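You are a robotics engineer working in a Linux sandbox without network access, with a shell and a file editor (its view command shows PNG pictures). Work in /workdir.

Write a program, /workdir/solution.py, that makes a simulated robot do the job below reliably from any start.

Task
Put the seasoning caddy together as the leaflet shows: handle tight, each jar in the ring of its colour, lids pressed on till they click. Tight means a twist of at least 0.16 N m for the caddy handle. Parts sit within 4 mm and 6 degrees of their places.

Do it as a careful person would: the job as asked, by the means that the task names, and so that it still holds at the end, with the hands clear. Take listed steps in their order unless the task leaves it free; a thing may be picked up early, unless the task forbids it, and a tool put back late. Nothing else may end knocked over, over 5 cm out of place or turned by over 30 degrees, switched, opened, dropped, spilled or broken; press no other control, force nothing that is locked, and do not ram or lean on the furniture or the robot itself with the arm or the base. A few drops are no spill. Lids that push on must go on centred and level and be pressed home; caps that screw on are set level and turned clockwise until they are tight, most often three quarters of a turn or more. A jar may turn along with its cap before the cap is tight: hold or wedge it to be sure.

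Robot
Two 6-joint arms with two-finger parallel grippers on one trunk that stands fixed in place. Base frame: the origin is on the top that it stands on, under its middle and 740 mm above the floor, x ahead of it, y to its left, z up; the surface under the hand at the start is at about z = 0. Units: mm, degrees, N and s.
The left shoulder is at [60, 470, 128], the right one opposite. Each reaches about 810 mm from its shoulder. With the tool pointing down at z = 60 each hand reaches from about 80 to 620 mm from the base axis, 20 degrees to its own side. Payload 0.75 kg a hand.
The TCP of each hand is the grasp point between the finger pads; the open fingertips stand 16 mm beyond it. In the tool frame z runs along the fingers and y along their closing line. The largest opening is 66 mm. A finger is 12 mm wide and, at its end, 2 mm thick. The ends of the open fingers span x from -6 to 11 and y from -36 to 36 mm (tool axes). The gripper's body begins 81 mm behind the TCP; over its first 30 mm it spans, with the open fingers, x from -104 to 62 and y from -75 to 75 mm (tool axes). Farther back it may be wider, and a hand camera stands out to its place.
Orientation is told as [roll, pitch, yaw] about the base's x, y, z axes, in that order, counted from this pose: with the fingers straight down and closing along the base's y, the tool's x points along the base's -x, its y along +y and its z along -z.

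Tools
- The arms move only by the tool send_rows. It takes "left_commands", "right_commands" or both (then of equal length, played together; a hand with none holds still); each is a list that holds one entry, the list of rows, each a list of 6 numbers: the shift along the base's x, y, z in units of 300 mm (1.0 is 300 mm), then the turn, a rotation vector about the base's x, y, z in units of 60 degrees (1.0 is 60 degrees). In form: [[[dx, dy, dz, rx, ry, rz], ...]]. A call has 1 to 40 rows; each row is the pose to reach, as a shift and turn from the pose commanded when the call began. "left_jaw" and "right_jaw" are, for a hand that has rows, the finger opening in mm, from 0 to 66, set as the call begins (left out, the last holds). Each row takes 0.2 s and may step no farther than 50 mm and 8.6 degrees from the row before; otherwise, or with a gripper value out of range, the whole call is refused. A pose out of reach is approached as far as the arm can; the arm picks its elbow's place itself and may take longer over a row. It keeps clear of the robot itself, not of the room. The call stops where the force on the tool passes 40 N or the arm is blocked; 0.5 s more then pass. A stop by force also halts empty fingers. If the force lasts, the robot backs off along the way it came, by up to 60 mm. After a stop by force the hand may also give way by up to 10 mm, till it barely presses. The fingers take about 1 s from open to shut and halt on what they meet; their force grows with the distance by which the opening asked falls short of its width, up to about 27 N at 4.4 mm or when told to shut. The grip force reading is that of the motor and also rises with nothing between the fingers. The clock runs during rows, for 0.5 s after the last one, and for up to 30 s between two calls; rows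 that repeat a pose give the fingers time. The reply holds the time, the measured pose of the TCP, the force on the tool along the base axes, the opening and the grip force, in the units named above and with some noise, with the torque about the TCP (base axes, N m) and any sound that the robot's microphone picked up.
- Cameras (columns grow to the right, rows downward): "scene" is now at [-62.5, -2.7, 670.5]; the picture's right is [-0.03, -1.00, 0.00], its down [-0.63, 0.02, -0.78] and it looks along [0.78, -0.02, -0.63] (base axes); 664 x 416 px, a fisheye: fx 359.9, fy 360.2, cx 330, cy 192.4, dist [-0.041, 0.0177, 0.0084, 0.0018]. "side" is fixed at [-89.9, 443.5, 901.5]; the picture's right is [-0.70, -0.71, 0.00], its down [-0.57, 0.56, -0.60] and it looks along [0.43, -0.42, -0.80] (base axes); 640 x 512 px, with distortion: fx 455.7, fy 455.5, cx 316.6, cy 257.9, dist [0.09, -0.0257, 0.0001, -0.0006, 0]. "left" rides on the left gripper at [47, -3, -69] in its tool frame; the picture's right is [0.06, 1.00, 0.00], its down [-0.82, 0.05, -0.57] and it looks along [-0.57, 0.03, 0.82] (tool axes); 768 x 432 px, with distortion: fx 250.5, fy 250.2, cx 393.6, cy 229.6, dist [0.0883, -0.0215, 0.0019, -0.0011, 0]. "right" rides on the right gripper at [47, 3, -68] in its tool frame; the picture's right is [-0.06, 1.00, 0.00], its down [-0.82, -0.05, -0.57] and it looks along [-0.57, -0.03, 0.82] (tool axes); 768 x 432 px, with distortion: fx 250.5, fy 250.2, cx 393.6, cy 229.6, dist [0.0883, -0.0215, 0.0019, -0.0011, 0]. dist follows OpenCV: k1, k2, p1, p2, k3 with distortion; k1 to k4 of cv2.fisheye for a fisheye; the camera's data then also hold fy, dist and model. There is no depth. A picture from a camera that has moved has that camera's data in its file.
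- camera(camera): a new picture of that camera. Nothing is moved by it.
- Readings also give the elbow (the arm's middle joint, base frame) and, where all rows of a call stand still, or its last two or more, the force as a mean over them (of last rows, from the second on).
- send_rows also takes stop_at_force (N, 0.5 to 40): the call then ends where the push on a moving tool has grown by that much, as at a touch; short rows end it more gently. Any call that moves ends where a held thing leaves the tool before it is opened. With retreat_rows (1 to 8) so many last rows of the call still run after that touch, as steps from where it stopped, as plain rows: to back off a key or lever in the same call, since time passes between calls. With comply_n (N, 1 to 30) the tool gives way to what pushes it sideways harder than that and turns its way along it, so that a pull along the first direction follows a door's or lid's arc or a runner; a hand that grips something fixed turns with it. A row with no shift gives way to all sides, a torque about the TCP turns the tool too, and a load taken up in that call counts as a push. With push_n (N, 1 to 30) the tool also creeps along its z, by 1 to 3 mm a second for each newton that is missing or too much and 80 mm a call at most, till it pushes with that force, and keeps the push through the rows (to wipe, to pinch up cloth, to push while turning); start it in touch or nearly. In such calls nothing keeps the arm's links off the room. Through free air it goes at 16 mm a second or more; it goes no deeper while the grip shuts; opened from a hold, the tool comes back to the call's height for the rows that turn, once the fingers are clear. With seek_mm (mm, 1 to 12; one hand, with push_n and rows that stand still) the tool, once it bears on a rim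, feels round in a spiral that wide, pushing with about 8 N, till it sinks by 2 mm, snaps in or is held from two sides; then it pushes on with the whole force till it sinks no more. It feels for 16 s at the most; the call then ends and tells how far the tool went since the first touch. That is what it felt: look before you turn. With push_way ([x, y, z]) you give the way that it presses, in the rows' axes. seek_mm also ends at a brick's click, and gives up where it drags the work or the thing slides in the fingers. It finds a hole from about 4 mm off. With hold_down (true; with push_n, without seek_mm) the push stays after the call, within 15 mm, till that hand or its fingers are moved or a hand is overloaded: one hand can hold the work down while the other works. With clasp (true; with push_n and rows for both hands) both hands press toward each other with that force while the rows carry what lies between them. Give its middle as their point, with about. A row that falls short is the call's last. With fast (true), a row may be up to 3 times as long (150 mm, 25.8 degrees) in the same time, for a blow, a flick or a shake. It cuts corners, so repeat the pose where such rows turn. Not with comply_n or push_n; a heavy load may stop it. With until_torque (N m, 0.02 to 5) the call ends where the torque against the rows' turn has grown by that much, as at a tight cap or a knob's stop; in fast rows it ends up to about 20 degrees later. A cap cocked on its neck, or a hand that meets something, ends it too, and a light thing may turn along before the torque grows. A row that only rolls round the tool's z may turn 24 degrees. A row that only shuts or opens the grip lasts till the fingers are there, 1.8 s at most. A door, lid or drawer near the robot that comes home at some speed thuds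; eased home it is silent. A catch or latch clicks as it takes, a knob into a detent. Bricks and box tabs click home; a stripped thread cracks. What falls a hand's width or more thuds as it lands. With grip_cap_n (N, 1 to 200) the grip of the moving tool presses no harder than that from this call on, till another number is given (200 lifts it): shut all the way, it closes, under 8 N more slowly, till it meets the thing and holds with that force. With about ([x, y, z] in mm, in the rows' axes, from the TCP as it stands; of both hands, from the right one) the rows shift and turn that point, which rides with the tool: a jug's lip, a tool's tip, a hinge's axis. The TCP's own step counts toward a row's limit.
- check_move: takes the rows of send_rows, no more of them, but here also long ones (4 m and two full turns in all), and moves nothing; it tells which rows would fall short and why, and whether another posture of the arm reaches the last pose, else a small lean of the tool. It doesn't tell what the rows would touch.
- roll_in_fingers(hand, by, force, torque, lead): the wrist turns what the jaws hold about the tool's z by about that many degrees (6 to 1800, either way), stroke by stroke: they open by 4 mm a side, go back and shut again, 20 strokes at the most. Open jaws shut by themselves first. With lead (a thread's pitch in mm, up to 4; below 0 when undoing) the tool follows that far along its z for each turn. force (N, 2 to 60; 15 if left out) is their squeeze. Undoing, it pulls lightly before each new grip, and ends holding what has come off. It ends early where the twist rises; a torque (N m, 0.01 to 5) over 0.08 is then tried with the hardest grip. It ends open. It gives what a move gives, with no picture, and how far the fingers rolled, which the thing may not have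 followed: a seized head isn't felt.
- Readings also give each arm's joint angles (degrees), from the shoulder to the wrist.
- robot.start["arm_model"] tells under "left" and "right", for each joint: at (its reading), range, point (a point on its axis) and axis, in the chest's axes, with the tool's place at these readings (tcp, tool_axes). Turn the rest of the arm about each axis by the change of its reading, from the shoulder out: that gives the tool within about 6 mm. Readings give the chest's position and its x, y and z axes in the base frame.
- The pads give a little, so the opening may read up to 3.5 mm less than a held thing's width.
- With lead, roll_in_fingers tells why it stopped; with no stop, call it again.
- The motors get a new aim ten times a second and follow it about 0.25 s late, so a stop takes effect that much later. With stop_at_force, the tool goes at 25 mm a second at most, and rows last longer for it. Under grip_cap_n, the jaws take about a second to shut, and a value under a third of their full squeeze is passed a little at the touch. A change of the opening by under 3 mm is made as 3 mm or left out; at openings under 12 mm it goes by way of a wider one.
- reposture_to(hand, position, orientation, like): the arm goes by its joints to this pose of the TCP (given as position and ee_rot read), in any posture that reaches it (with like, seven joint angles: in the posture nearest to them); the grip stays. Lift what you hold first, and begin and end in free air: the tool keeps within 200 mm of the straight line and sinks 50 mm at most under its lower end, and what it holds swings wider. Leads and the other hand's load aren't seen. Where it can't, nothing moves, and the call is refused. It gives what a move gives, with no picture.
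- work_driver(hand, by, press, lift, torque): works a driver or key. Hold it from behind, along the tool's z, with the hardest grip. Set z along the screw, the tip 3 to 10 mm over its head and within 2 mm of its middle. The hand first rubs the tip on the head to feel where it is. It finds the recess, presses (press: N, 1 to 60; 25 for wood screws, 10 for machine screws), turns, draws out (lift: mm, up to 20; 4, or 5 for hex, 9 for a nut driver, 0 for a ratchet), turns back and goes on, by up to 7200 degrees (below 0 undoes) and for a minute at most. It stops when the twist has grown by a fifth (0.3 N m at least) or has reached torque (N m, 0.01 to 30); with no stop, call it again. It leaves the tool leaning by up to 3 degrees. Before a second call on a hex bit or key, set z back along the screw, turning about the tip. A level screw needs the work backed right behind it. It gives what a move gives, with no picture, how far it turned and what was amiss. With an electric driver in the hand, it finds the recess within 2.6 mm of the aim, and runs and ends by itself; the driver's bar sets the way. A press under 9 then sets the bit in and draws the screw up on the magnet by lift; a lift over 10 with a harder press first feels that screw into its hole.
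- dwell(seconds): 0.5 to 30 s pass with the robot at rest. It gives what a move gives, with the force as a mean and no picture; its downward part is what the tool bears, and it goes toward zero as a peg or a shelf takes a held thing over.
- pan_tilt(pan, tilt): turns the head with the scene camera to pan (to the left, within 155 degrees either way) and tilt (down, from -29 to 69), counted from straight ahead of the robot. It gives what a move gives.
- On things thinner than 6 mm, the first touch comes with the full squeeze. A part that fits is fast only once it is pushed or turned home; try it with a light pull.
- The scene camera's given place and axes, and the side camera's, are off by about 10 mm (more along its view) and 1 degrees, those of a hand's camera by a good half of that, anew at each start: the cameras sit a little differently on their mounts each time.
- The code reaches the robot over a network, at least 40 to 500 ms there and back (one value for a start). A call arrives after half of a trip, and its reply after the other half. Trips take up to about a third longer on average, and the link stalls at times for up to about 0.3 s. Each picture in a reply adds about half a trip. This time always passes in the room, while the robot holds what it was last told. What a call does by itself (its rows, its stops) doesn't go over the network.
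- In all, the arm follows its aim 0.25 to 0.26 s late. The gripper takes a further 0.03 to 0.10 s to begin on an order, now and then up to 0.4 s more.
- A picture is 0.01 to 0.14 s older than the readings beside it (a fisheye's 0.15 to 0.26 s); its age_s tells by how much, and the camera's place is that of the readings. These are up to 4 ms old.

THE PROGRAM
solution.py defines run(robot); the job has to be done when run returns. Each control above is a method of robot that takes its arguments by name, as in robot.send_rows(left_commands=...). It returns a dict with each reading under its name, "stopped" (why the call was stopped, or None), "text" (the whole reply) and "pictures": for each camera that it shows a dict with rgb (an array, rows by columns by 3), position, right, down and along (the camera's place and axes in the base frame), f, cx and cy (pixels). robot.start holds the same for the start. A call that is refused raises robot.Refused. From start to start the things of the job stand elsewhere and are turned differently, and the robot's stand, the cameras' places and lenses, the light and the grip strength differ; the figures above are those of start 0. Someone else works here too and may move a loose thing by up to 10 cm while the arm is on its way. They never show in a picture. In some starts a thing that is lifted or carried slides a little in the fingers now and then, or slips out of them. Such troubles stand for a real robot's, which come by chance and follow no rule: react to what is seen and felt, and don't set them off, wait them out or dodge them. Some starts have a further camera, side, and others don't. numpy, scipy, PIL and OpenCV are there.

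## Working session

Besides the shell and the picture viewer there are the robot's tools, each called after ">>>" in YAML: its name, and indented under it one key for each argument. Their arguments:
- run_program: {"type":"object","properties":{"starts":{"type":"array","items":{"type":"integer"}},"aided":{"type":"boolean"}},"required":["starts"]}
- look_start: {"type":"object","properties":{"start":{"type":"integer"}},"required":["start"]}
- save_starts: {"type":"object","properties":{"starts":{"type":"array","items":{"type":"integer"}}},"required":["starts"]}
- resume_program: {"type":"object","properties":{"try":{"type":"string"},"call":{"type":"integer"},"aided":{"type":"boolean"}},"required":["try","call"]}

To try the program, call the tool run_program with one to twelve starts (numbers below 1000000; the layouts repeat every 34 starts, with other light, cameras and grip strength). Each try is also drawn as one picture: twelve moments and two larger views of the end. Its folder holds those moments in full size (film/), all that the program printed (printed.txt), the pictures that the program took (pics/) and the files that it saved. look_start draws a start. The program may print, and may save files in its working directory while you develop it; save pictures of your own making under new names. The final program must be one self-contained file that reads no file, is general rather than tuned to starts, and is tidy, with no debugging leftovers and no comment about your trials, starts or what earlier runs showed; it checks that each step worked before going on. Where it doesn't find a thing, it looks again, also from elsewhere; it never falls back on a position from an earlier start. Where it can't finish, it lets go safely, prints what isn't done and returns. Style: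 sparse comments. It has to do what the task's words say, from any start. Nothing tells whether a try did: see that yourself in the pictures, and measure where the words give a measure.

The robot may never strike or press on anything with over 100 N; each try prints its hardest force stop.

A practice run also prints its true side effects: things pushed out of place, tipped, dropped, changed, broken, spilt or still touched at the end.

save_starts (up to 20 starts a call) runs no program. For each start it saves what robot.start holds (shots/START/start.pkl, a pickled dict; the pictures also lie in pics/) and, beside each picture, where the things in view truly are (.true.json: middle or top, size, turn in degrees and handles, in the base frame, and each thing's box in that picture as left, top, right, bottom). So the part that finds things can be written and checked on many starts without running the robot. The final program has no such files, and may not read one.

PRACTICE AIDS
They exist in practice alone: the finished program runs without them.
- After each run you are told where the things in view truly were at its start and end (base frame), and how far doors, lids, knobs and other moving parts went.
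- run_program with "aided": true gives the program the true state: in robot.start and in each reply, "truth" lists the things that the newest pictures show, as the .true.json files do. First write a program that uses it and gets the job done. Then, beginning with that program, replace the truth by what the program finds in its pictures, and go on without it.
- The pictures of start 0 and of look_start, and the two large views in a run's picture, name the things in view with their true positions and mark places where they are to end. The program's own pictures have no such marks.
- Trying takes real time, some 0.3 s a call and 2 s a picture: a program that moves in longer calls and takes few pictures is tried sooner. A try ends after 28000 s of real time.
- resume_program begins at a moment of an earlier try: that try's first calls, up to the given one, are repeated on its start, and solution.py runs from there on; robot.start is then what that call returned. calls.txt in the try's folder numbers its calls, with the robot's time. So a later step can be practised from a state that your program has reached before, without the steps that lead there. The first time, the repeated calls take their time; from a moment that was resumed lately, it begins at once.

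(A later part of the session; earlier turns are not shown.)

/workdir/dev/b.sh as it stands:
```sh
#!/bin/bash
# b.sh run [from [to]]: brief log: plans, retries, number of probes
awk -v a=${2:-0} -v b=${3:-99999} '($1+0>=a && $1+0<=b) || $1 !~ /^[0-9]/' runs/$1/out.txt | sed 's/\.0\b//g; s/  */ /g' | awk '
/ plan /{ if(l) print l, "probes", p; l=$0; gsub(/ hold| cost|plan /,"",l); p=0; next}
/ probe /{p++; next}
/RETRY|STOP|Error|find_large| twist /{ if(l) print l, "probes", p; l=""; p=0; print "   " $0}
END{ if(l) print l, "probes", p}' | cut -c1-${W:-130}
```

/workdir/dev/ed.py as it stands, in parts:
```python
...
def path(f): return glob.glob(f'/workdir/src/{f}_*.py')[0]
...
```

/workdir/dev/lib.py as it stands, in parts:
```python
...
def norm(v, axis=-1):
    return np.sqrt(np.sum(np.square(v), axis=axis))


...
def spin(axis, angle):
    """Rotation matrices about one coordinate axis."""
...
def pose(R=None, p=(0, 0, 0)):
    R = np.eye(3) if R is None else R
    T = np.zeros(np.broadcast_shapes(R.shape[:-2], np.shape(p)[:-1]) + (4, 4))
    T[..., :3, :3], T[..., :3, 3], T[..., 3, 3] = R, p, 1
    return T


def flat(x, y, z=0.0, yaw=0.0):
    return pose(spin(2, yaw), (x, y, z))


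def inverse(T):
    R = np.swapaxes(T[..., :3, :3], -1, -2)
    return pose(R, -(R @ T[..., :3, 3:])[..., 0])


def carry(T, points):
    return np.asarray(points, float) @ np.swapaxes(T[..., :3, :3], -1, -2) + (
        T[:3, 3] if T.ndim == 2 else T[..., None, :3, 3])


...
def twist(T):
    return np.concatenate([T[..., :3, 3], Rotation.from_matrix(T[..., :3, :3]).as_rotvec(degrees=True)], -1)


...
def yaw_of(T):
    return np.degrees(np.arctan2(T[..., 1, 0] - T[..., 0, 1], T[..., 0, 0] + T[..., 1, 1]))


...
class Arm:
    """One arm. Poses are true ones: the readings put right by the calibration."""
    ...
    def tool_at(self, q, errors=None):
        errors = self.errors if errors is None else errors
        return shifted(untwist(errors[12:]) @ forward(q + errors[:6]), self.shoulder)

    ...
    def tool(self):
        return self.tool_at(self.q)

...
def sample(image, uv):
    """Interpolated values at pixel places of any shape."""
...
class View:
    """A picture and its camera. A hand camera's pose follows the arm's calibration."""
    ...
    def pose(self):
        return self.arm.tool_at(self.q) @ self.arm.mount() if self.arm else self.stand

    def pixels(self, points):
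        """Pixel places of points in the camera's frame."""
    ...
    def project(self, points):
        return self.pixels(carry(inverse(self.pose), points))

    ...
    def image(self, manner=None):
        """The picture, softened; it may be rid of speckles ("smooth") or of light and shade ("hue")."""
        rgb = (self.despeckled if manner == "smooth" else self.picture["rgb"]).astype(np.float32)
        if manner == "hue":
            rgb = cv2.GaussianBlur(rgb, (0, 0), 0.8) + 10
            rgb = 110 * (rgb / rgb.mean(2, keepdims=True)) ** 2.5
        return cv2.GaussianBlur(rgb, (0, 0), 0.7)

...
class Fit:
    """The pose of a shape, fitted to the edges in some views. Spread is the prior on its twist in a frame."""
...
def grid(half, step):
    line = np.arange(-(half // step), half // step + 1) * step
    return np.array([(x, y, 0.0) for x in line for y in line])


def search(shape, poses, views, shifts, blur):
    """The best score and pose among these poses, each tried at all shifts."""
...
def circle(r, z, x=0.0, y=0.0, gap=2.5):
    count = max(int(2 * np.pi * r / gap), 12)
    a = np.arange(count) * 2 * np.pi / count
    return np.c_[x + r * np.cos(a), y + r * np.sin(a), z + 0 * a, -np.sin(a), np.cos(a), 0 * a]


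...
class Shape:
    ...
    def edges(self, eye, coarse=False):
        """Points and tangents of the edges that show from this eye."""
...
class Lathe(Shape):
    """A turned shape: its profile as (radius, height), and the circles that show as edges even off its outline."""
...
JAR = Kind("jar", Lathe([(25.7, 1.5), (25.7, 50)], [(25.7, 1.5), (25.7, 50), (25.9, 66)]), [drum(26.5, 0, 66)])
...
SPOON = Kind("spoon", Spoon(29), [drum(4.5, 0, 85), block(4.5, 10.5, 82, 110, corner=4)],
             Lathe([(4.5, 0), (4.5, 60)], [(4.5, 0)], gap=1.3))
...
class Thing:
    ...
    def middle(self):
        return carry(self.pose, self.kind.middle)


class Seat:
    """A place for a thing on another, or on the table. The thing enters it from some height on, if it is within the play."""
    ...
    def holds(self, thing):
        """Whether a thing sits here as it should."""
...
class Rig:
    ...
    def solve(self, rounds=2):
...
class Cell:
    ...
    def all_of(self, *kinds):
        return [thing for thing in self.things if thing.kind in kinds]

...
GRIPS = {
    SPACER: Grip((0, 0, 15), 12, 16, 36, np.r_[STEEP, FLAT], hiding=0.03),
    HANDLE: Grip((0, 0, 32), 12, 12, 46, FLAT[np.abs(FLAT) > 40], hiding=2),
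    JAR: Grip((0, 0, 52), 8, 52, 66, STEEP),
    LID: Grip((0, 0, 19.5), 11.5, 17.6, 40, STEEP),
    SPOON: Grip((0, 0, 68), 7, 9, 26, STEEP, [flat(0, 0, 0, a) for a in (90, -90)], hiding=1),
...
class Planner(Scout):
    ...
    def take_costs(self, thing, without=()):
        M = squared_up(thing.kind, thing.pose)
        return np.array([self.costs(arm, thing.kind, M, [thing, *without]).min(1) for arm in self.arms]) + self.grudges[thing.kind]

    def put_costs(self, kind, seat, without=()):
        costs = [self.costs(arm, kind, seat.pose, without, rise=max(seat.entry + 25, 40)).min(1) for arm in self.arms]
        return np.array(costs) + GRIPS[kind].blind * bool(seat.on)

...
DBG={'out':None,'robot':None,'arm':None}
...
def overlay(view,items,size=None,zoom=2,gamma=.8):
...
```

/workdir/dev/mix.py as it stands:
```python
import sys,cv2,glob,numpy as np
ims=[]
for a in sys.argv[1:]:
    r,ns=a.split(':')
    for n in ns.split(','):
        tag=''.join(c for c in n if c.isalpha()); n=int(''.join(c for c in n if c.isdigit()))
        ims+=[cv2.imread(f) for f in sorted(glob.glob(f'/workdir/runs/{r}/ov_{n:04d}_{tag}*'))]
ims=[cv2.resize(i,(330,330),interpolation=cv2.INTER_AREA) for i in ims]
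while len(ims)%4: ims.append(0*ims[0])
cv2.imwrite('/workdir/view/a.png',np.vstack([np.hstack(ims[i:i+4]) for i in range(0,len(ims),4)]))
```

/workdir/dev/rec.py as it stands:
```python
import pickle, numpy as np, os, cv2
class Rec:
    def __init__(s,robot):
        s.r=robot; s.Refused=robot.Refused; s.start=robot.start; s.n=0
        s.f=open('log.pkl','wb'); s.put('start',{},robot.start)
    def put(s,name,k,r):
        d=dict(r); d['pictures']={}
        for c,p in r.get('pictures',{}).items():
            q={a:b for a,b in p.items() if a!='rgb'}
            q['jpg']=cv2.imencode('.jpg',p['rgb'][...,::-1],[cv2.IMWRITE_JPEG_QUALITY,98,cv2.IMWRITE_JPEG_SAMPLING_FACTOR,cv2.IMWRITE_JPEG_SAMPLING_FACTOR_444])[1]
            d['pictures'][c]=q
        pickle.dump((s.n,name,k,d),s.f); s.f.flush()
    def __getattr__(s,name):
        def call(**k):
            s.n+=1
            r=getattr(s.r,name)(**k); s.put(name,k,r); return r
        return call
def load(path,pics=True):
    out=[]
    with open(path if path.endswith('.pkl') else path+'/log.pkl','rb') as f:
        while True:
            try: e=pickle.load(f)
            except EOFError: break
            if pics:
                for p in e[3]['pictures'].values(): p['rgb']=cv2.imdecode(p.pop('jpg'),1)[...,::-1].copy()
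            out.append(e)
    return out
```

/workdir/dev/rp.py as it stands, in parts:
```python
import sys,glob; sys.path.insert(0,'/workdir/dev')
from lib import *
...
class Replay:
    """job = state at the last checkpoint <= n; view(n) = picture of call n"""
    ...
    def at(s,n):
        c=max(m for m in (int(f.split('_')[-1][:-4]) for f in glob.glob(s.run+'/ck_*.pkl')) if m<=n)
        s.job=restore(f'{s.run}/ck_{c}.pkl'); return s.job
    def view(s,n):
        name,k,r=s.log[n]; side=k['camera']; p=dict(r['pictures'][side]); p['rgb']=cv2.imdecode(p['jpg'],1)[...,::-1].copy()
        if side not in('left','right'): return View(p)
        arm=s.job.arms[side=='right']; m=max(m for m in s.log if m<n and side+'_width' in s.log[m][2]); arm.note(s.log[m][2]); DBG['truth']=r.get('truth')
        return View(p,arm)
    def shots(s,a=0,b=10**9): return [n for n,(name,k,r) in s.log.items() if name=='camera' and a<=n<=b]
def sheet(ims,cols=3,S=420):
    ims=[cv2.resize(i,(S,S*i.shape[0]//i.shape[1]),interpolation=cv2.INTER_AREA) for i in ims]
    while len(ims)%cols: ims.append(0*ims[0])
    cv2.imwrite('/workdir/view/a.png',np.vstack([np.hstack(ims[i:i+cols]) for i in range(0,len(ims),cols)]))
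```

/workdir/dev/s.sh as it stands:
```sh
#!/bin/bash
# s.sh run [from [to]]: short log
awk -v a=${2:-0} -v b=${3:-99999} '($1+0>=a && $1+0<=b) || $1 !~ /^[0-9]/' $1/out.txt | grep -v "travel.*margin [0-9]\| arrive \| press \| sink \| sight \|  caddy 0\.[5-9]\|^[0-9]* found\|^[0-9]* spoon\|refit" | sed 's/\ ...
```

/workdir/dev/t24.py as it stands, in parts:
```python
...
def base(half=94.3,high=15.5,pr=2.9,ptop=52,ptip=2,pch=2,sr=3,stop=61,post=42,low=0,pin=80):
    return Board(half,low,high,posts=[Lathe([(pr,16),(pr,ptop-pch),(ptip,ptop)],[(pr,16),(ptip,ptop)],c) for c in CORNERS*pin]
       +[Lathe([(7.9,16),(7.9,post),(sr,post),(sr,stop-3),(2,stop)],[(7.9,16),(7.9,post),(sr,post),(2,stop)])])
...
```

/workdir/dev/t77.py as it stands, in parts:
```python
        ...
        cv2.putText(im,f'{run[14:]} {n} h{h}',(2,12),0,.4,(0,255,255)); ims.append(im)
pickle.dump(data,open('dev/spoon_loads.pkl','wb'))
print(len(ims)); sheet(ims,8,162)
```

View /workdir/view/a.png

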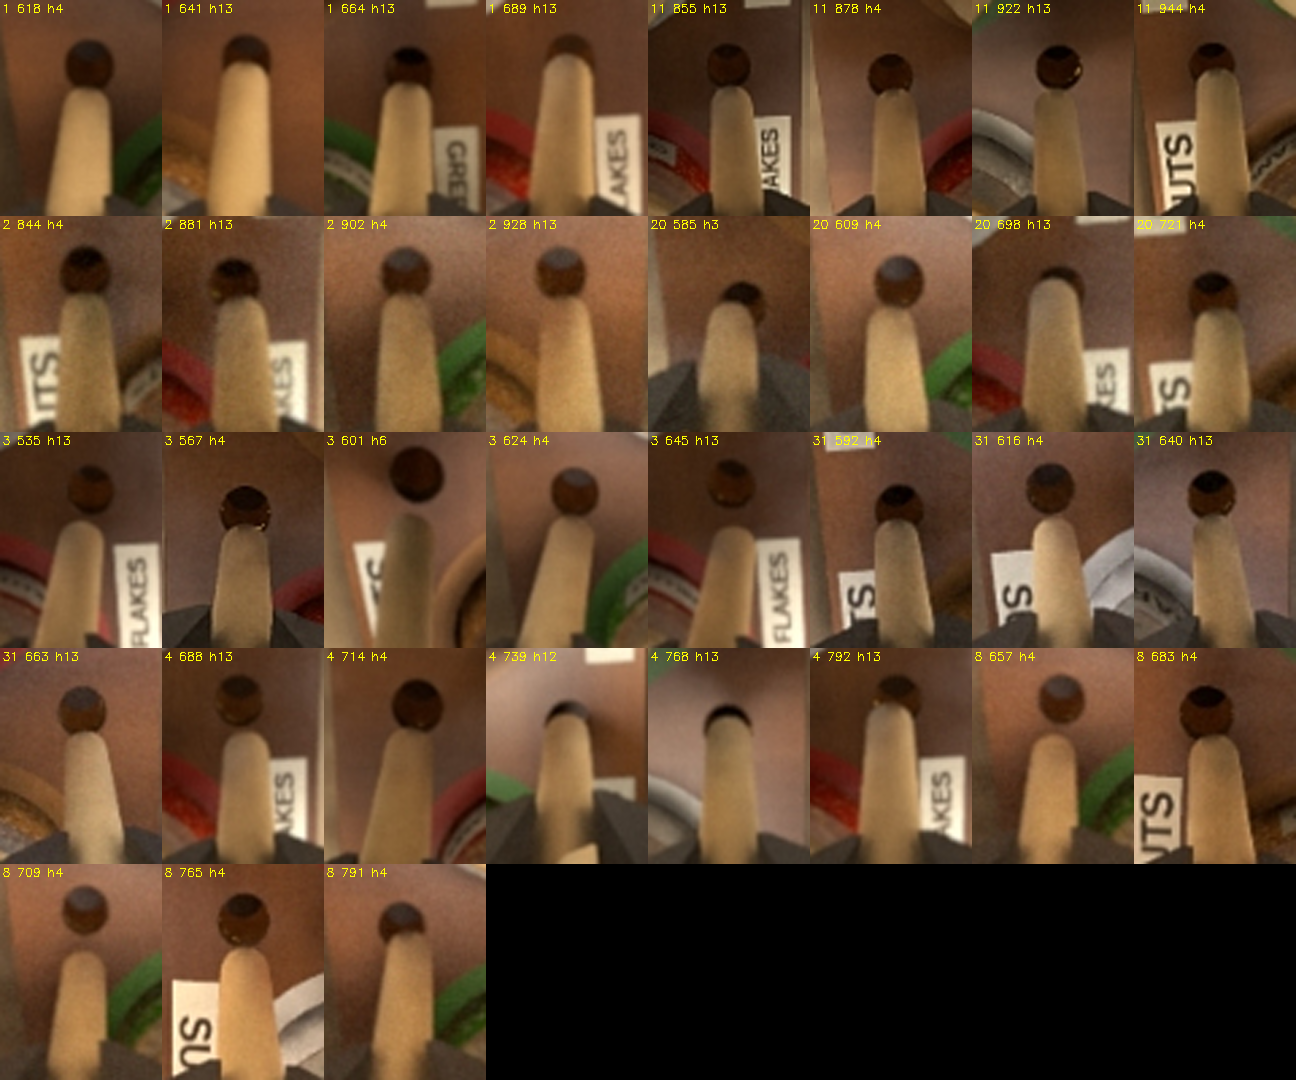

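```bash
cd /workdir && cat > dev/t78.py <<'EOF'
import sys,time,re,pickle; sys.path.insert(0,'/workdir/dev')
from rp import *
data=pickle.load(open('dev/spoon_loads.pkl','rb')); ims=[]; R=None
STICK=Lathe([(4.5,0),(4.5,40)],[(4.5,0)],gap=1.0)
def standing_out(view,M):
    tip,up=view.project(carry(M,[(0,0,0),(0,0,25)]))
    rgb=cv2.GaussianBlur(view.image(),(0,0),0.8)
    inside=np.linspace(tip,up,8)[3:,None]+np.array([(-3,0),(0,0),(3,0)])
    around=tip+grid(24,2)[:,:2]
    around=around[((np.abs(around[:,0]-tip[0])>13)|(around[:,1]<tip[1]-12))&(around[:,1]<tip[1]+4)&(np.abs(around[:,0]-tip[0])<19)]
    a,b=sample(rgb,inside).reshape(-1,3),sample(rgb,around)
    w=np.linalg.solve(np.cov(a.T)+np.cov(b.T)+2*np.eye(3),a.mean(0)-b.mean(0))
    g=(rgb-b.mean(0))@w/((a.mean(0)-b.mean(0))@w)
    return View(dict(view.picture,rgb=np.dstack([50+150*np.clip(g,0,1)]*3).astype(np.uint8)),view.arm)
for run,n,c,h in data:
    if not R or R.run!=run: R=Replay(run)
    job=R.at(c); view=R.view(n); arm=view.arm; tool=arm.tool
    M=tool@inverse(GRIPS[SPOON].holds[h]); frame=tool@flat(*GRIPS[SPOON].pad)
    v=standing_out(view,M)
    tips=frame@pose(spin(1,np.arange(-16,17,1)))@inverse(frame)@M
    sc,S=search(STICK,tips,[v],np.arange(-3,3.1,.5)[:,None]*tool[:3,1],1.2)
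    f=Fit(STICK,S,[v],[0.7,1,0.7,2,3,1],(3,2,1.5),frame)
    d=twist(inverse(frame)@f.pose@inverse(M)@frame)
    x,y=view.project(M[:3,3]).round().astype(int); two=[]
    for w in (view,v):
        im=cv2.resize(w.picture['rgb'][y-30:y+25,x-22:x+22,::-1],None,fx=3,fy=3,interpolation=cv2.INTER_CUBIC)
        if w is view:
            T=inverse(view.pose)@f.pose; P,_=STICK.edges(inverse(T)[:3,3])
            for p in view.pixels(carry(T,P)): cv2.circle(im,tuple(((p-[x-22-.33,y-30-.33])*3*16).astype(int).tolist()),10,(255,255,0),-1,cv2.LINE_AA,4)
        two.append(im)
    im=np.hstack(two); cv2.putText(im,f'{run[14:]} {n} {sc:.2f} {f.share:.2f} {d[4]:.1f}',(2,12),0,.4,(0,255,255)); ims.append(im)
sheet(ims,5,264)
EOF
python3 dev/t78.py
```

```text
(no output)
```

View /workdir/view/a.png

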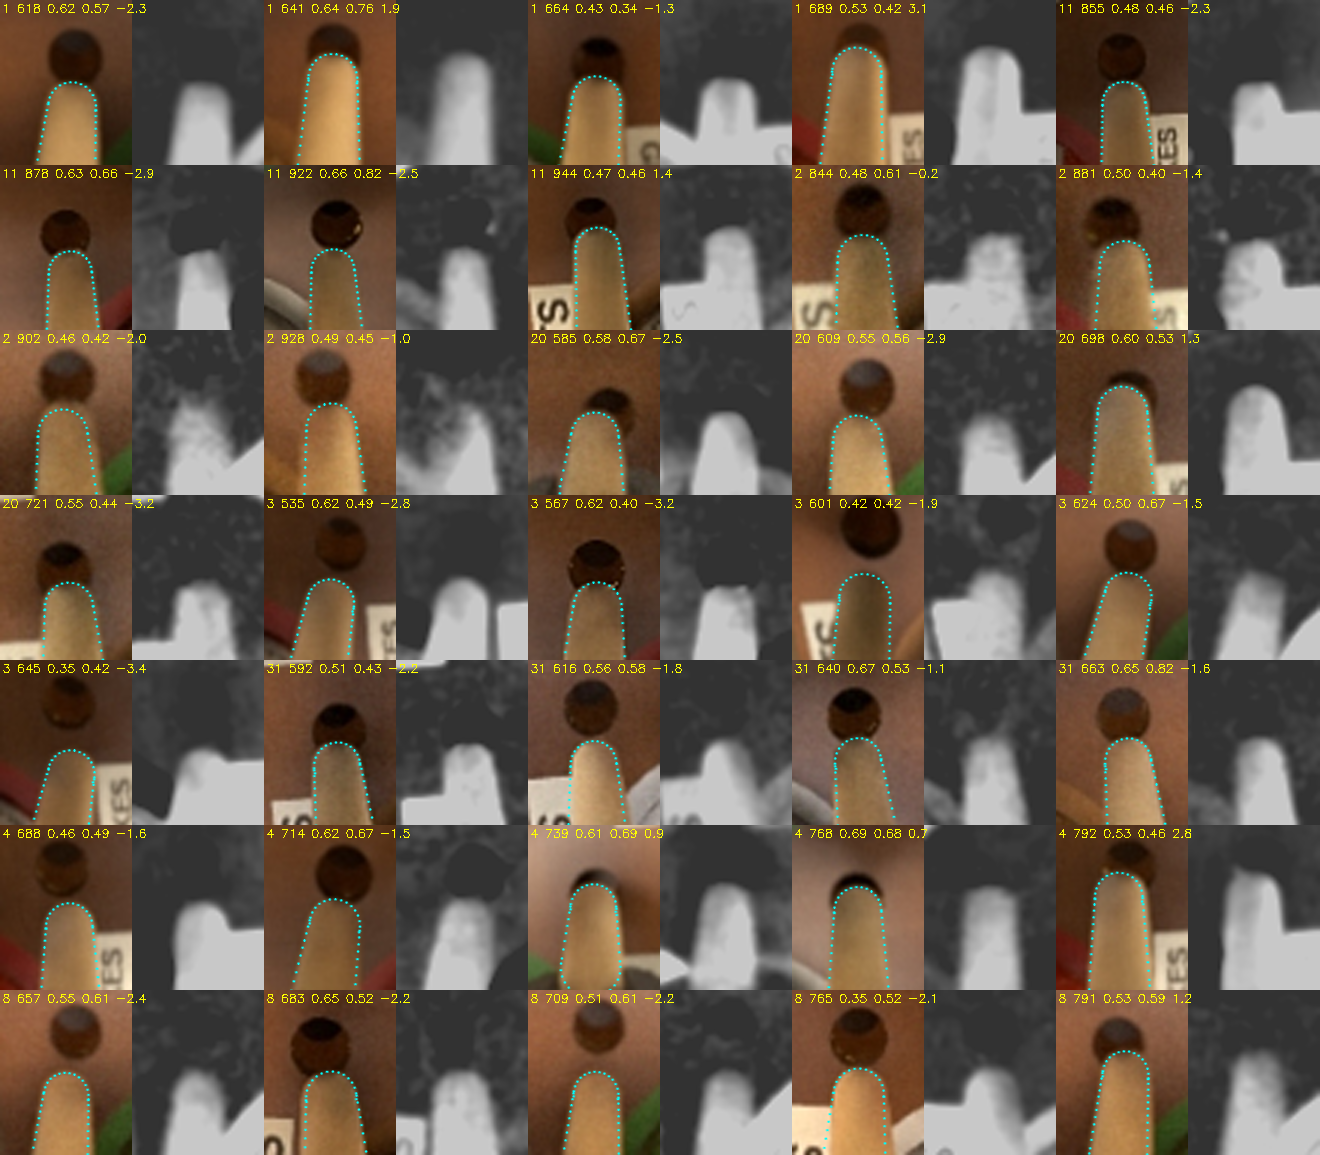

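```bash
cd /workdir && W=150 dev/b.sh 026_start8 640 900; echo; W=130 dev/b.sh 026_start2; echo; W=130 dev/b.sh 026_start11; grep -n "force" runs/026_start31/arm.txt | cut -c1-250
```

```text
647 spoon [420 -181 64.3] 0.50 right 4 12.00 0.00 0.00 to [282 2.4 18] 0.00 False probes 1
673 spoon [282 3.3 73.3] 0.41 left 4 0.01 0.01 0.00 to [362 69.8 18.3] 0.00 True probes 1
698 spoon [420 -108 66.2] 1.47 right 4 12.01 0.01 0.00 to [282 2.5 17.8] 0.00 False probes 5
755 spoon [282 1.8 73.5] 1.04 left 4 0.00 0.00 0.00 to [214 82 18.4] 0.00 True probes 1
780 spoon [419 -251 64.2] 1.26 right 4 12.01 0.01 0.00 to [282 2.5 17.9] 0.00 False probes 1
806 spoon [419 -320 64.2] 1.36 right 4 112.02 0.02 0.00 to [420 -250 10] 0.00 False probes 1
830 spoon [419 -251 64] 1.77 right 4 112.01 0.01 0.00 to [418 -321 9.1] 0.01 False probes 2
862 spoon [418 -320 63.4] 2.08 right 4 112.01 0.01 0.00 to [418 -251 8.5] 0.01 False probes 4

101 spacer [162 17.9 13.4] 0.01 right 4 0.00 0.00 0.00 to [336 -219 18.2] 0.00 True probes 1
122 spacer [231 231 22.8] 0.01 left 17 7.20 0.00 0.00 to [177 -214 18.1] 0.00 True probes 2
151 spacer [161 313 13.3] 0.01 left 6 1.12 0.00 0.00 to [342 -58.9 18.7] 0.00 True probes 1
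174 spacer [213 -24.8 7.7] 90.50 right 24 22.62 0.00 0.00 to [164 35.8 8] 90.00 False probes 1
192 spacer [155 45 8] 89.68 left 19 10.59 0.00 0.00 to [182 -53.1 18.6] 0.00 True probes 1
217 plate [326 107 22.9] 0.00 right 3 0.39 0.00 0.00 to [259 -136 51] 0.00 True probes 1
241 handle [514 238 12] 85.93 left 9 11.60 0.03 5.06 to [259 -136 53.5] 0.00 True probes 2
   410 twist 5 -116.21 0.09 0.29 [1.8 -0.2 10.1]
414 jar [498 -434 33.6] 0.01 right 4 0.00 0.00 0.00 to [220 -92.3 17.6] 0.00 True probes 14
   504 RETRY the jar doesn't go into its place
   519 find_large plate 0.77 [-0.2 -0.2 0 0 0 -0.1]
519 jar [357 -371 43] 0.00 right 3 1.28 1.14 0.00 to [216 -176 17.8] 0.00 True probes 1
542 jar [261 -636 32.9] 0.00 right 3 1.28 1.14 0.00 to [300 -179 17.5] 0.00 True probes 1
566 jar [338 -459 42.7] 0.01 right 3 1.28 1.14 0.00 to [304 -95.4 17.7] 0.00 True probes 1
587 jar [109 -78.1 33.5] 0.00 left 3 0.62 0.00 0.00 to [220 -92.4 17.8] 0.00 True probes 14
   696 RETRY the jar doesn't go into its place
   714 find_large plate 0.73 [-0.2 0.2 0 0 0 -0.1]
714 jar [156 72.3 33] 0.00 right 3 1.28 1.00 0.00 to [220 -92.2 18] 0.00 True probes 1
737 lid [341 -533 23.8] 0.01 right 4 0.00 0.00 0.00 to [301 -180 80.5] 0.00 True probes 1
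759 lid [215 -452 23.5] 0.01 right 4 0.00 0.00 0.00 to [220 -91.7 80.9] 0.00 True probes 1
779 lid [176 -287 15.1] 5.19 right 4 0.07 0.01 0.00 to [305 -95.7 80.4] 0.00 True probes 1
798 lid [190 -373 21] 24.93 right 2 0.95 0.01 0.00 to [216 -177 80.8] 0.00 True probes 0
   806 RETRY the fingers missed the lid
815 lid [190 -373 21] 24.51 right 1 2.28 1.01 0.00 to [216 -177 80.8] 0.00 True probes 1
834 spoon [419 -314 64.8] 0.35 right 4 0.00 0.00 0.00 to [334 -139 17.8] 0.00 True probes 3
872 spoon [418 -524 65.1] 0.80 right 13 0.00 0.00 0.00 to [186 -133 17.6] 0.00 True probes 1
893 spoon [418 -453 63.2] 0.99 right 4 0.01 0.01 0.00 to [257 -210 17.5] 0.00 True probes 1
918 spoon [419 -384 65.8] 1.40 right 13 0.02 0.02 0.00 to [263 -62 17.8] 0.00 True probes 1

73 spacer [229 255 23.1] 0.01 left 7 3.83 0.00 0.00 to [350 -114 18.4] 0.00 True probes 0
   82 RETRY the hand was stopped: stopped in row 5 (left hand): the held thing left the tool; the commanded pose is now the measur
   84 RETRY the spacer has slipped out of the fingers
192 spacer [491 378 13.2] 0.01 left 1 5.23 1.00 0.00 to [350 -114 18.4] 0.00 True probes 0
   194 RETRY the spacer is not where it was thought to be
309 spacer [210 199 22.9] 0.00 right 8 6.24 2.00 0.00 to [350 -114 18.4] 0.00 True probes 0
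   316 RETRY the fingers missed the spacer
326 spacer [202 202 23] 0.01 left 8 6.50 2.00 0.00 to [350 -114 18.4] 0.00 True probes 1
351 spacer [574 424 13.4] 0.00 left 6 3.12 2.00 0.00 to [190 -117 19.2] 0.00 True probes 1
373 spacer [133 354 12.7] 0.00 left 3 2.28 2.14 0.00 to [346 45.6 19.1] 0.00 True probes 1
395 spacer [219 204 17.3] 89.60 left 19 12.70 2.00 0.00 to [187 42.1 18.2] 0.00 True probes 1
417 plate [364 228 22.7] 0.00 left 31 0.00 0.00 0.00 to [267 -36 50.9] 0.00 True probes 1
443 handle [514 220 11.7] 85.14 left 12 26.78 5.48 5.06 to [228 165 18.7] 86.00 False probes 1
460 handle [274 173 21.4] 86.62 left 7 9.39 0.03 5.06 to [268 -36.3 54.6] 0.00 True probes 1
   624 twist 5 -116.55 0.09 0.34 [1.4 0.5 4.9]
628 jar [456 -98.5 33.2] 0.06 right 4 0.00 0.00 0.00 to [227 3.6 18] 0.01 True probes 8
699 jar [340 -355 43.8] 0.02 right 4 0.00 0.00 0.00 to [312 3 18] 0.01 True probes 1
722 jar [505 -404 32.1] 0.01 right 4 0.00 0.00 0.00 to [311 -81.2 17.9] 0.01 True probes 1
746 jar [340 -272 43.5] 0.01 right 4 0.00 0.00 0.00 to [227 -80.5 17.8] 0.01 True probes 1
767 lid [262 -183 23.9] 0.00 right 4 0.00 0.00 0.00 to [226 2.5 80.8] 0.00 True probes 1
787 lid [499 -322 13.7] 0.01 right 4 0.00 0.00 0.00 to [311 3 81.1] 0.00 True probes 1
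809 lid [221 -497 15.6] 5.19 right 4 0.10 0.05 0.00 to [227 -80.7 81.1] 0.00 True probes 1
826 lid [437 -486 20.7] 15.11 right 5 0.29 0.14 0.00 to [312 -81.3 81] 0.00 True probes 1
845 spoon [420 -277 66] 0.75 right 13 0.02 0.00 0.00 to [195 -38.2 18.2] 0.01 True probes 1
868 spoon [420 -208 65.2] 0.51 right 4 0.00 0.00 0.00 to [270 35 17.9] 0.01 True probes 3
912 spoon [420 -347 65.1] 1.41 right 13 0.01 0.01 0.00 to [269 -113 18.5] 0.01 True probes 1
934 spoon [420 -418 65.4] 1.37 right 4 0.02 0.02 0.00 to [343 -39.2 17.8] 0.01 True probes 1
128:180 left 2 learn 0.00 miss [4.5 -0.3 9.1 -0.6 -0.7 0.5] dq [3.6 -15.2 -3.5 7.6 2.6 -14.3] q [-21.4 9.4 143 -87.4 44.5 -34.4] F [-2.4 0.1 5.2] w 35.80 stopped in row 2 (left hand): the force on the tool passed its limit at 46 N (the readings are f
```

```bash
cd /workdir && cat > dev/t79.py <<'EOF'
import sys; sys.path.insert(0,'/workdir/dev')
from rp import *
R=Replay('026_start8',647); job=R.job
print(job.base.pose[:3,3],yaw_of(job.base.pose),job.rack.pose[:3,3])
sp=job.all_of(SPOON)
for t in sp: print('take',t.middle.round(),job.take_costs(t).min(1).round(1))
for s in job.spoon_seats[4:]:
    c=job.put_costs(SPOON,s,sp); print('put',s.pose[:3,3].round(),c.min(1).round(1),[ (job.take_costs(t)+c).min().round(1) for t in sp])
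    c=job.put_costs(SPOON,Seat(s.on,s.local@flat(0,0,0,180),s.entry),sp); print('   flipped',c.min(1).round(1))
EOF
python3 dev/t79.py
```

```text
[ 2.89302702e+02  7.69049488e+01 -1.22849730e-01] -94.49678151840382 [ 4.19884754e+02 -2.14956359e+02  1.56948727e-04]
take [ 419. -320.   64.] [inf  0.]
take [ 419. -251.   64.] [inf  0.]
take [ 420. -181.   64.] [inf  0.]
take [ 420. -108.   66.] [inf  0.]
put [282.   2.  18.] [0. 0.] [np.float64(0.0), np.float64(0.0), np.float64(0.0), np.float64(0.0)]
   flipped [0. 0.]
put [362.  70.  18.] [0.  1.3] [np.float64(4.0), np.float64(inf), np.float64(19.3), np.float64(3.2)]
   flipped [0.  1.3]
put [295. 150.  18.] [ 0. inf] [np.float64(inf), np.float64(inf), np.float64(inf), np.float64(inf)]
   flipped [ 0. inf]
put [215.  82.  18.] [0.  0.2] [np.float64(0.3), np.float64(0.3), np.float64(0.3), np.float64(0.4)]
   flipped [0.  0.2]
```

```bash
cd /workdir && W=170 dev/s.sh runs/026_start2 414 470 | grep -v arrive | head -70
```

```text
414 plan jar [498 -434 33.6] 0.01 right hold 4 cost 0.00 0.00 0.00 to [220 -92.3 17.6] 0.00 True
416 spot jar 0.52 [-3.7 3 0 0 0 0] T[-5.3 -0.6 0.6] tilt 0/0
420 closed 51.30 [0.4 0.1 0.7 0.1 0.1 0.1]
423 load 51.30 0.07 123 [-0.3 0.3 -0.7 0.5 0.7 -0.1] 0.26 128 [1.4 0 3.6 0.8 -0.1 0] alt T[-2.8 -1.3 -3.3] tilt 1/0
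427 probe [0 0] [-1.4 1.1 -3.5]
432 probe [0.5 -0.5] [0.8 -1 -2.7]
435 load 51.30 0.24 131 [-0.3 0.2 0.7 -1.1 0.8 0.1] 0.24 131 [-0.1 0.1 0.1 -0.8 1.6 0.2] T[-4.2 -1.3 -5] tilt 1/2
439 probe [0.5 0.5] [-0.3 0.9 -3.8]
444 probe [-1 -1.5] [-1.2 -0.9 -3.9]
449 probe [2 1] [1.8 1.1 -4]
454 probe [0 -2.5] [-0.2 -2.5 -3.5]
457 load 51.30 0.25 132 [-0.3 -0.3 -0.4 -0.2 0.2 0] 0.34 132 [-0.7 -0.1 0.6 -1.7 0 0.2] alt T[-4.5 -2 -5.3] tilt 2/1
462 probe [0 0] [-0.4 -0.8 -4.9]
467 probe [0.5 0.5] [0.2 0.6 -4.6]
```

```bash
cd /workdir && W=170 dev/s.sh runs/026_start31 170 200 | head -30; sed -n 122,132p runs/026_start31/arm.txt | cut -c1-170; python3 dev/mix.py 026_start2:417s,424l,435l,456l,475l,589s,597l,608l,634l,716s,724l 026_start11:638l
```

```text
172 spot spacer 0.78 [0 -1 0 0 0 0] T[0.4 4.9 -0.1] tilt 0/0
172 DONE spacer [0 -1 0] 329.10 366.70
172 plan spacer [283 211 7.3] 87.74 left hold 18 cost 21.73 0.01 0.00 to [125 0 0] 0.00 False
175 spot spacer 0.56 [-0.2 -0.8 0.1 -6.9 0.3 -0.6] T[-3.5 4.2 -2.1] tilt 95/90
180 RETRY the hand was stopped: stopped in row 2 (left hand): the force on the tool passed its limit at 46 N (the readings are from after the stop); the commanded pose is
183 plan spacer [283 210 5.9] 94.68 left hold 9 cost 24.57 1.11 0.00 to [119 -69.2 8] 90.00 False
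185 spot spacer 0.60 [-0.2 1.1 0.1 2.4 -0.1 -0.3] T[-3.8 5.3 -2.6] tilt 88/90
189 closed 14.80 [-0.6 0.3 0.4 0 -0.2 0.2]
192 load 14.80 0.64 66 [-0.1 0.6 1.4 0 0.9 -0.4] 0.47 72 [4.3 0.6 -3.8 0.2 -18.1 0.8] T[0.4 2.5 -1.7] tilt 89/88
196 probe [0 0] [-0.3 0.5 -3]
200 spot spacer 0.79 [-1.1 1.1 0.1 -0.2 -0.2 0.4] T[-1.2 4.1 0] tilt 90/90
200 plan spacer [109 -58.9 8] 90.26 right hold 15 cost 11.32 0.00 0.00 to [230 -294 17.9] 0.00 True
173 right 17 learn 1.00 miss [-1.1 0.6 0.8 0.2 -0.3 0.2] dq [1.6 -3.9 1.5 0.6 -1.1 -0.1] q [15.9 -23.1 109 -3.9 94.8 52.3] F [2.5 1.8 3.3] w 36.40 
174 left 32 learn 1.00 miss [0.1 0.5 -0.8 0.3 0 0.4] dq [-1.2 -0.8 1.4 1.0 -4.7 -3.9] q [-25.7 -2.6 139 -66.7 41.4 -62.9] F [1.2 -0.2 3.8] w 35.80 
176 left 3 learn 1.00 miss [-2.8 -3.2 -0.8 0.1 -0.1 -0.3] dq [-9.1 0.4 1.6 -7.3 -4.0 3.3] q [-22.9 7.9 143 -85.7 44.2 -37.2] F [0.8 -1.2 4.0] w 35.80 
177 left 5 learn 0.90 miss [3.7 1.2 4.8 -0.2 -0.4 0.2] dq [5.7 -7.5 -3.9 10.0 2.7 -9.6] q [-21.5 9.4 142 -86.3 44.4 -35.1] F [0.6 0.3 14.1] w 35.80 
178 left 5 learn 0.45 miss [5.6 0.7 4.9 -0.5 -0.5 0.9] dq [5.8 -6.2 -3.1 -1.6 1.4 -3.9] q [-21.5 9.5 143 -87.5 44.4 -34.5] F [-3.0 3.9 33.7] w 35.80 
179 left 5 learn 0.30 miss [4.6 0.6 4.3 -0.3 -0.6 0.5] dq [4.7 -5.9 -3.4 2.1 1.0 -3.8] q [-21.6 9.6 142 -87.1 44.4 -34.5] F [-5.2 5.0 35.9] w 35.80 
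180 left 2 learn 0.00 miss [4.5 -0.3 9.1 -0.6 -0.7 0.5] dq [3.6 -15.2 -3.5 7.6 2.6 -14.3] q [-21.4 9.4 143 -87.4 44.5 -34.4] F [-2.4 0.1 5.2] w 35.80 stopped in row 2 (le
181 left 1 learn 0.00 miss [0.1 -0.1 0.1 0 0 0] dq [-0.1 -0.1 -0.3 0.2 0 -0.5] q [-21.4 9.4 142 -87.3 44.4 -34.4] F [-2.1 1.3 4.4] w 35.80 
182 left 1 learn 0.00 miss [0.3 -0.1 0.2 0 0.1 0.1] dq [-0.2 -0.3 -0.4 0 -0.4 -1.8] q [-21.5 9.4 142 -87.3 44.4 -34.6] F [-1.4 0.3 5.0] w 45.70 
183 left 4 learn 1.00 miss [-0.1 0.4 -0.5 0.1 -0.1 -0.1] dq [0.4 0.1 0.6 0.7 -0.6 1.1] q [-21.4 1.2 141 -78.6 46.0 -47.3] F [-1.6 0.2 -3.4] w 45.70 
184 left 15 learn 1.00 miss [0.2 -1.4 0.3 -0.2 0.3 0.3] dq [0.3 1.9 -2.8 -3.4 1.4 -1.3] q [-46.8 2.4 119 -7.7 53.1 -129] F [0.5 -0.5 2.9] w 35.80 
```

View /workdir/view/a.png

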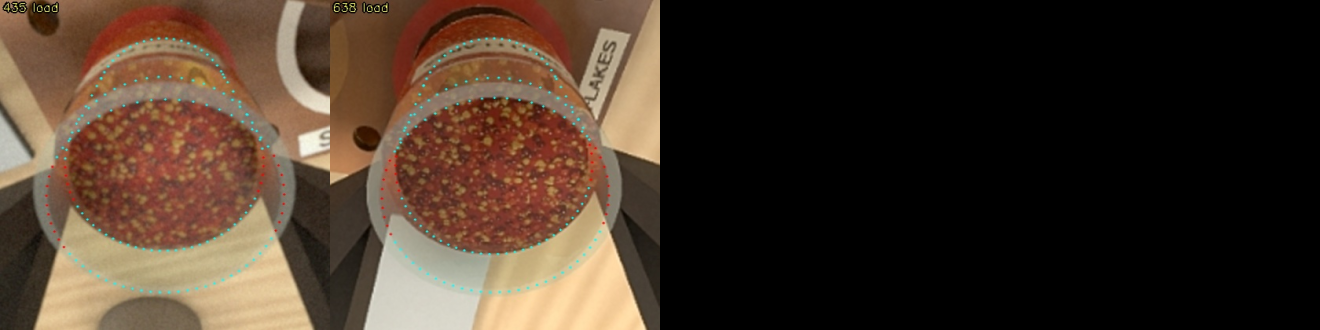

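```bash
cd /workdir && cat > dev/t80.py <<'EOF'
import sys,re; sys.path.insert(0,'/workdir/dev')
from rp import *
ims=[]
for run,c,s,n,h in (('026_start2',414,416,423,4),('026_start11',628,None,None,4),('026_start2',519,None,None,3)):
    R=Replay(run,c); job=R.job
    s,n=R.shots(c+1)[:2]
    ims.append(cv2.imread(glob.glob(f'runs/{run}/ov_{s:04d}_spot*')[0]))
    view=R.view(n); M=view.arm.tool@inverse(GRIPS[JAR].holds[h])
    ims.append(overlay(view,[(JAR.shape,M)],'auto'))
    ims.append(cv2.imread(glob.glob(f'runs/{run}/ov_{n:04d}_load*')[0]))
sheet(ims,3,420)
EOF
python3 dev/t80.py; for r in runs/026_*; do grep -h -A12 "plan jar" $r/out.txt | grep "plan jar\|spot jar\| load" | cut -c1-150 | head -12; done | sed 's/  */ /g' | awk '/plan/{printf "\n%s %s h%s ", $1,$8,$10} /spot/{printf "| %s %s %s %s", $4, $(NF-4),$(NF-3),$(NF-2)} /load/{printf " | L %s %s %s %s %s %s/ %s %s", $4,$6,$7,$8,$10,$12,$(NF-5),$NF}'
```

```text
432 right h4 | 0.71 T[-0.3 -2.3 0.1] | L 0.65 [0.5 0.4 0.6 -0.6 0.65/ 0] 1/0
454 right h4 | 0.75 T[1.2 -1.0 0.1] | L 0.52 [0.4 0.2 0.8 0.5 0.43/ 0.1] 1/1
475 right h4 | 0.57 T[-1.9 -2.7 -2.0] | L 0.51 [0.9 0.5 -2.3 0 0.46/ 0.2] 0/0
496 right h4 | 0.61 T[-1.0 -2.0 0] | L 0.60 [0 0.9 -0.7 -0.2 0.58/ 0.2] 0/1
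628 right h4 | 0.51 T[-4.2 3.5 0.1] | L 0.17 [-0.2 -0.8 -0.5 -0.8 0.33/ alt 3/1
699 right h4 | 0.55 T[0.8 1.5 0.7] | L 0.51 [0 -0.3 -0.6 -0.1 0.22/ -0.1] 1/1
722 right h4 | 0.45 T[1.6 3.2 -0.8] | L 0.42 [-0.4 -0.4 -0.1 0.6 0.43/ 0.1] 1/1
746 right h4 | 0.69 T[0.4 1.5 0.3] | L 0.49 [0 0.1 -1.1 -0.1 0.48/ -0.1] 0/0
414 right h4 | 0.52 T[-5.3 -0.6 0.6] | L 0.07 [-0.3 0.3 -0.7 0.7 0.26/ alt 1/0
519 right h3 | 0.69 T[-1.3 -3.5 0] | L 0.49 [0.1 0.1 -0.6 0.2 0.38/ -0.4] 0/0
542 right h3 | 0.60 T[-2.4 -2.9 0] | L 0.53 [-0.3 -0.2 0.5 -0.1 0.54/ 0.1] 0/1
566 right h3 | 0.65 T[-1.9 -3.2 -0.3] | L 0.47 [0.1 0.3 -0.5 0 0.26/ -0.4] 0/0
384 right h3 | 0.65 T[-4.5 -3.7 0.2] | L 0.25 [-0.2 -0.5 1.4 -0.2 0.26/ 2.7] 0/1
423 right h4 | 0.58 T[-2.7 -2.7 0.9] | L 0.44 [-0.2 0.4 -0.5 0.2 0.18/ -0.3] 0/0
448 right h4 | 0.71 T[-1.3 -2.4 0.3] | L 0.56 [0.9 0.6 0.5 0.4 0.57/ 0.1] 1/1
472 right h4 | 0.58 T[-2.6 -3.9 1.0] | L 0.47 [0.6 0.2 -1.1 -0.5 0.30/ 0.8] 1/1
351 right h2 | 0.73 T[-1.1 -3.0 -0.2] | L 0.50 [0 0.3 -0.1 0.1 0.55/ 0.8] 0/1
374 right h3 | 0.65 T[0.3 -3.1 0.6] | L 0.51 [0.2 0.1 -0.7 0 0.34/ -1.2] 0/1
398 right h4 | 0.54 T[-0.5 -3.9 0.5] | L 0.43 [-0.4 0.4 0.2 0.2 0.43/ -0.2] 0/0
422 right h4 | 0.71 T[-0.2 -3.3 0.2] | L 0.47 [-0.1 0.7 -0.2 -0.1 0.48/ 0.3] 1/0
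411 right h4 | 0.70 T[4.1 6.7 0.9] | L 0.51 [0.4 0.2 -1.0 0.4 0.51/ -0.2] 1/1
433 right h4 | 0.63 T[3.8 5.1 1.2] | L 0.54 [0.6 0 -0.1 0.3 0.47/ 0.1] 1/1
456 right h4 | 0.50 T[5.1 4.2 1.0] | L 0.43 [1.0 -0.1 -0.9 0.1 0.35/ -0.2] 1/1
479 right h4 | 0.75 T[3.3 5.6 0.9] | L 0.57 [0.3 -0.1 -0.7 -0.5 0.29/ -0.1] 1/0
423 right h2 | 0.69 T[-6.7 -2.0 -0.1] | L 0.61 [-0.2 0 0.3 -0.6 0.60/ 1.4] 1/0
448 right h2 | 0.72 T[-6.4 -2.5 1.0] | L 0.35 [-0.2 0.4 1.7 -0.7 0.40/ 1.0] 1/4
475 right h3 | 0.40 T[-7.6 -3.9 -1.7] | L 0.27 [-0.2 0.1 -0.8 -0.3 0.33/ -0.8] 1/9
556 right h4 | 0.75 T[-6.2 -1.9 -0.1] | L 0.48 [0.1 0.5 -0.2 0 0.32/ 0.7] 0/1
389 right h4 | 0.02 T[57.8 -40.8 -0.3]
401 right h5 | 0.60 T[-1.0 -0.1 0.9] | L 0.48 [0.3 0.4 -0.3 0.1 0.48/ -0.1] 0/0| 0.55 T[1.6 1.6 0.2]
416 right h0 | 0.62 T[-0.9 0.2 -0.3] | L 0.47 [0.7 0.5 -1.2 -0.8 0.43/ -3.1] 2/0
487 right h3 | 0.55 T[-2.4 0 -1.8] | L 0.59 [-0.3 0.1 -1.7 0 0.38/ -1.0] 1/1
```

View /workdir/view/a.png

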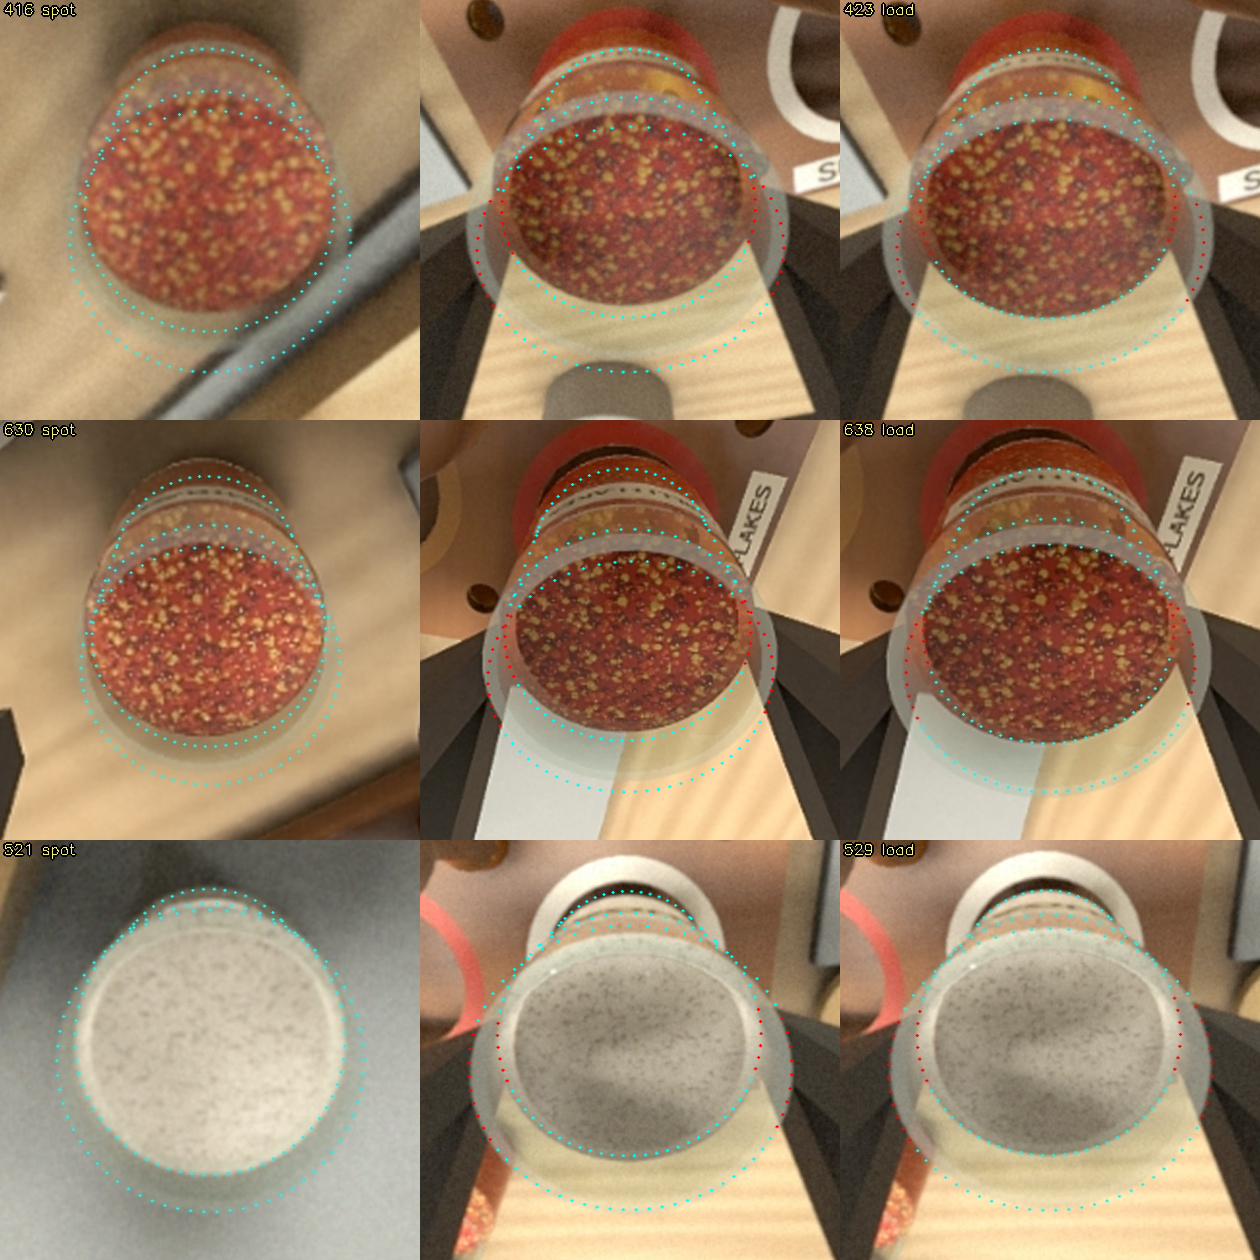

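```bash
cd /workdir && cat > dev/t81.py <<'EOF'
import sys,re,pickle; sys.path.insert(0,'/workdir/dev')
from rp import *
# collect jar spot and load views
data=[]
for run in sorted(glob.glob('runs/02[456]_*')):
    cur=None; L=[]
    for l in open(f'{run}/out.txt'):
        m=re.match(r'(\d+) plan (\w+).* (left|right) hold (\d+)',l)
        if m: cur=dict(run=run,c=int(m[1]),h=int(m[4]),spot=None,loads=[]) if m[2]=='jar' else None; L+= [cur]*bool(cur)
        elif cur and re.match(r'\d+ +spot jar',l) and not cur['spot']: cur['spot']=int(l.split()[0]); cur['line']=l
        elif cur and re.match(r'\d+ +load',l): cur['loads'].append(int(l.split()[0]))
    if not L: continue
    R=Replay(run)
    for d in L:
        if not d['spot'] or not d['loads']: continue
        job=R.at(d['c']); v=R.view(d['spot']); tr=DBG['truth']
        jar=min(job.all_of(JAR),key=lambda t:norm(t.middle-carry(v.arm.tool_at(v.q),[0,0,70])))
        def pack(v):
            p=dict(v.picture); p.pop('rgb'); return dict(pic=p,q=v.q,width=v.width,truth=DBG['truth'])
        arm=v.arm; d.update(M=jar.pose,colour=jar.colour,side=arm.side,errors=arm.errors.copy(),lens=arm.lens,shoulder=arm.shoulder,sv=pack(v))
        d['lv']=[pack(R.view(n)) for n in d['loads'][:3]]
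        data.append(d)
pickle.dump(data,open('dev/jars.pkl','wb')); print(len(data))
EOF
python3 dev/t81.py; cat > dev/jd.py <<'EOF'
from rp import *
import pickle
def jars(): return pickle.load(open('/workdir/dev/jars.pkl','rb'))
def mkview(d,p):
    arm=Arm.__new__(Arm); arm.errors,arm.lens,arm.shoulder,arm.side,arm.width,arm.q=d['errors'],d['lens'],d['shoulder'],d['side'],p['width'],p['q']
    pic=dict(p['pic']); pic['rgb']=cv2.imdecode(pic['jpg'],1)[...,::-1].copy(); DBG['truth']=p['truth']
    return View(pic,arm)
EOF
cat > dev/t82.py <<'EOF'
import sys; sys.path.insert(0,'/workdir/dev')
from jd import *
D=jars(); ims=[]
for d in [d for d in D if d['run'].endswith(('026_start1','026_start3'))][:6]:
    v=mkview(d,d['lv'][0]); M=v.arm.tool@inverse(GRIPS[JAR].holds[d['h']])
    M=Fit(JAR.shape,M,[v],[1,.7,1,1,2,3],(4,3,2,1.5)).pose
    T=inverse(v.pose)@M; u=v.pixels(carry(T,JAR.skin)); x0,y0=(u.min(0)-10).astype(int).clip(0); x1,y1=(u.max(0)+10).astype(int)
    z=440/(x1-x0); im=cv2.resize(v.picture['rgb'][y0:y0+int((x1-x0)*1.2),x0:x1,::-1],None,fx=z,fy=z,interpolation=cv2.INTER_CUBIC)
    im=cv2.copyMakeBorder(im,0,600,0,10,0)[:528,:440].copy()
    for (r,h),col in (((26.5,66),(255,255,0)),((22.5,66),(0,255,255)),((25.7,50),(255,0,255)),((26.5,0),(0,255,0)),((26.5,20),(255,0,0)),((26.5,35),(255,0,0))):
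        for p in v.pixels(carry(T,circle(r,h,gap=5)[:,:3])): cv2.circle(im,tuple((((p+.5-[x0,y0])*z-.5)*16).astype(int).tolist()),16,col,-1,cv2.LINE_AA,4)
    ims.append(im)
sheet(ims,3,440)
EOF
python3 dev/t82.py
```

```text
80
```

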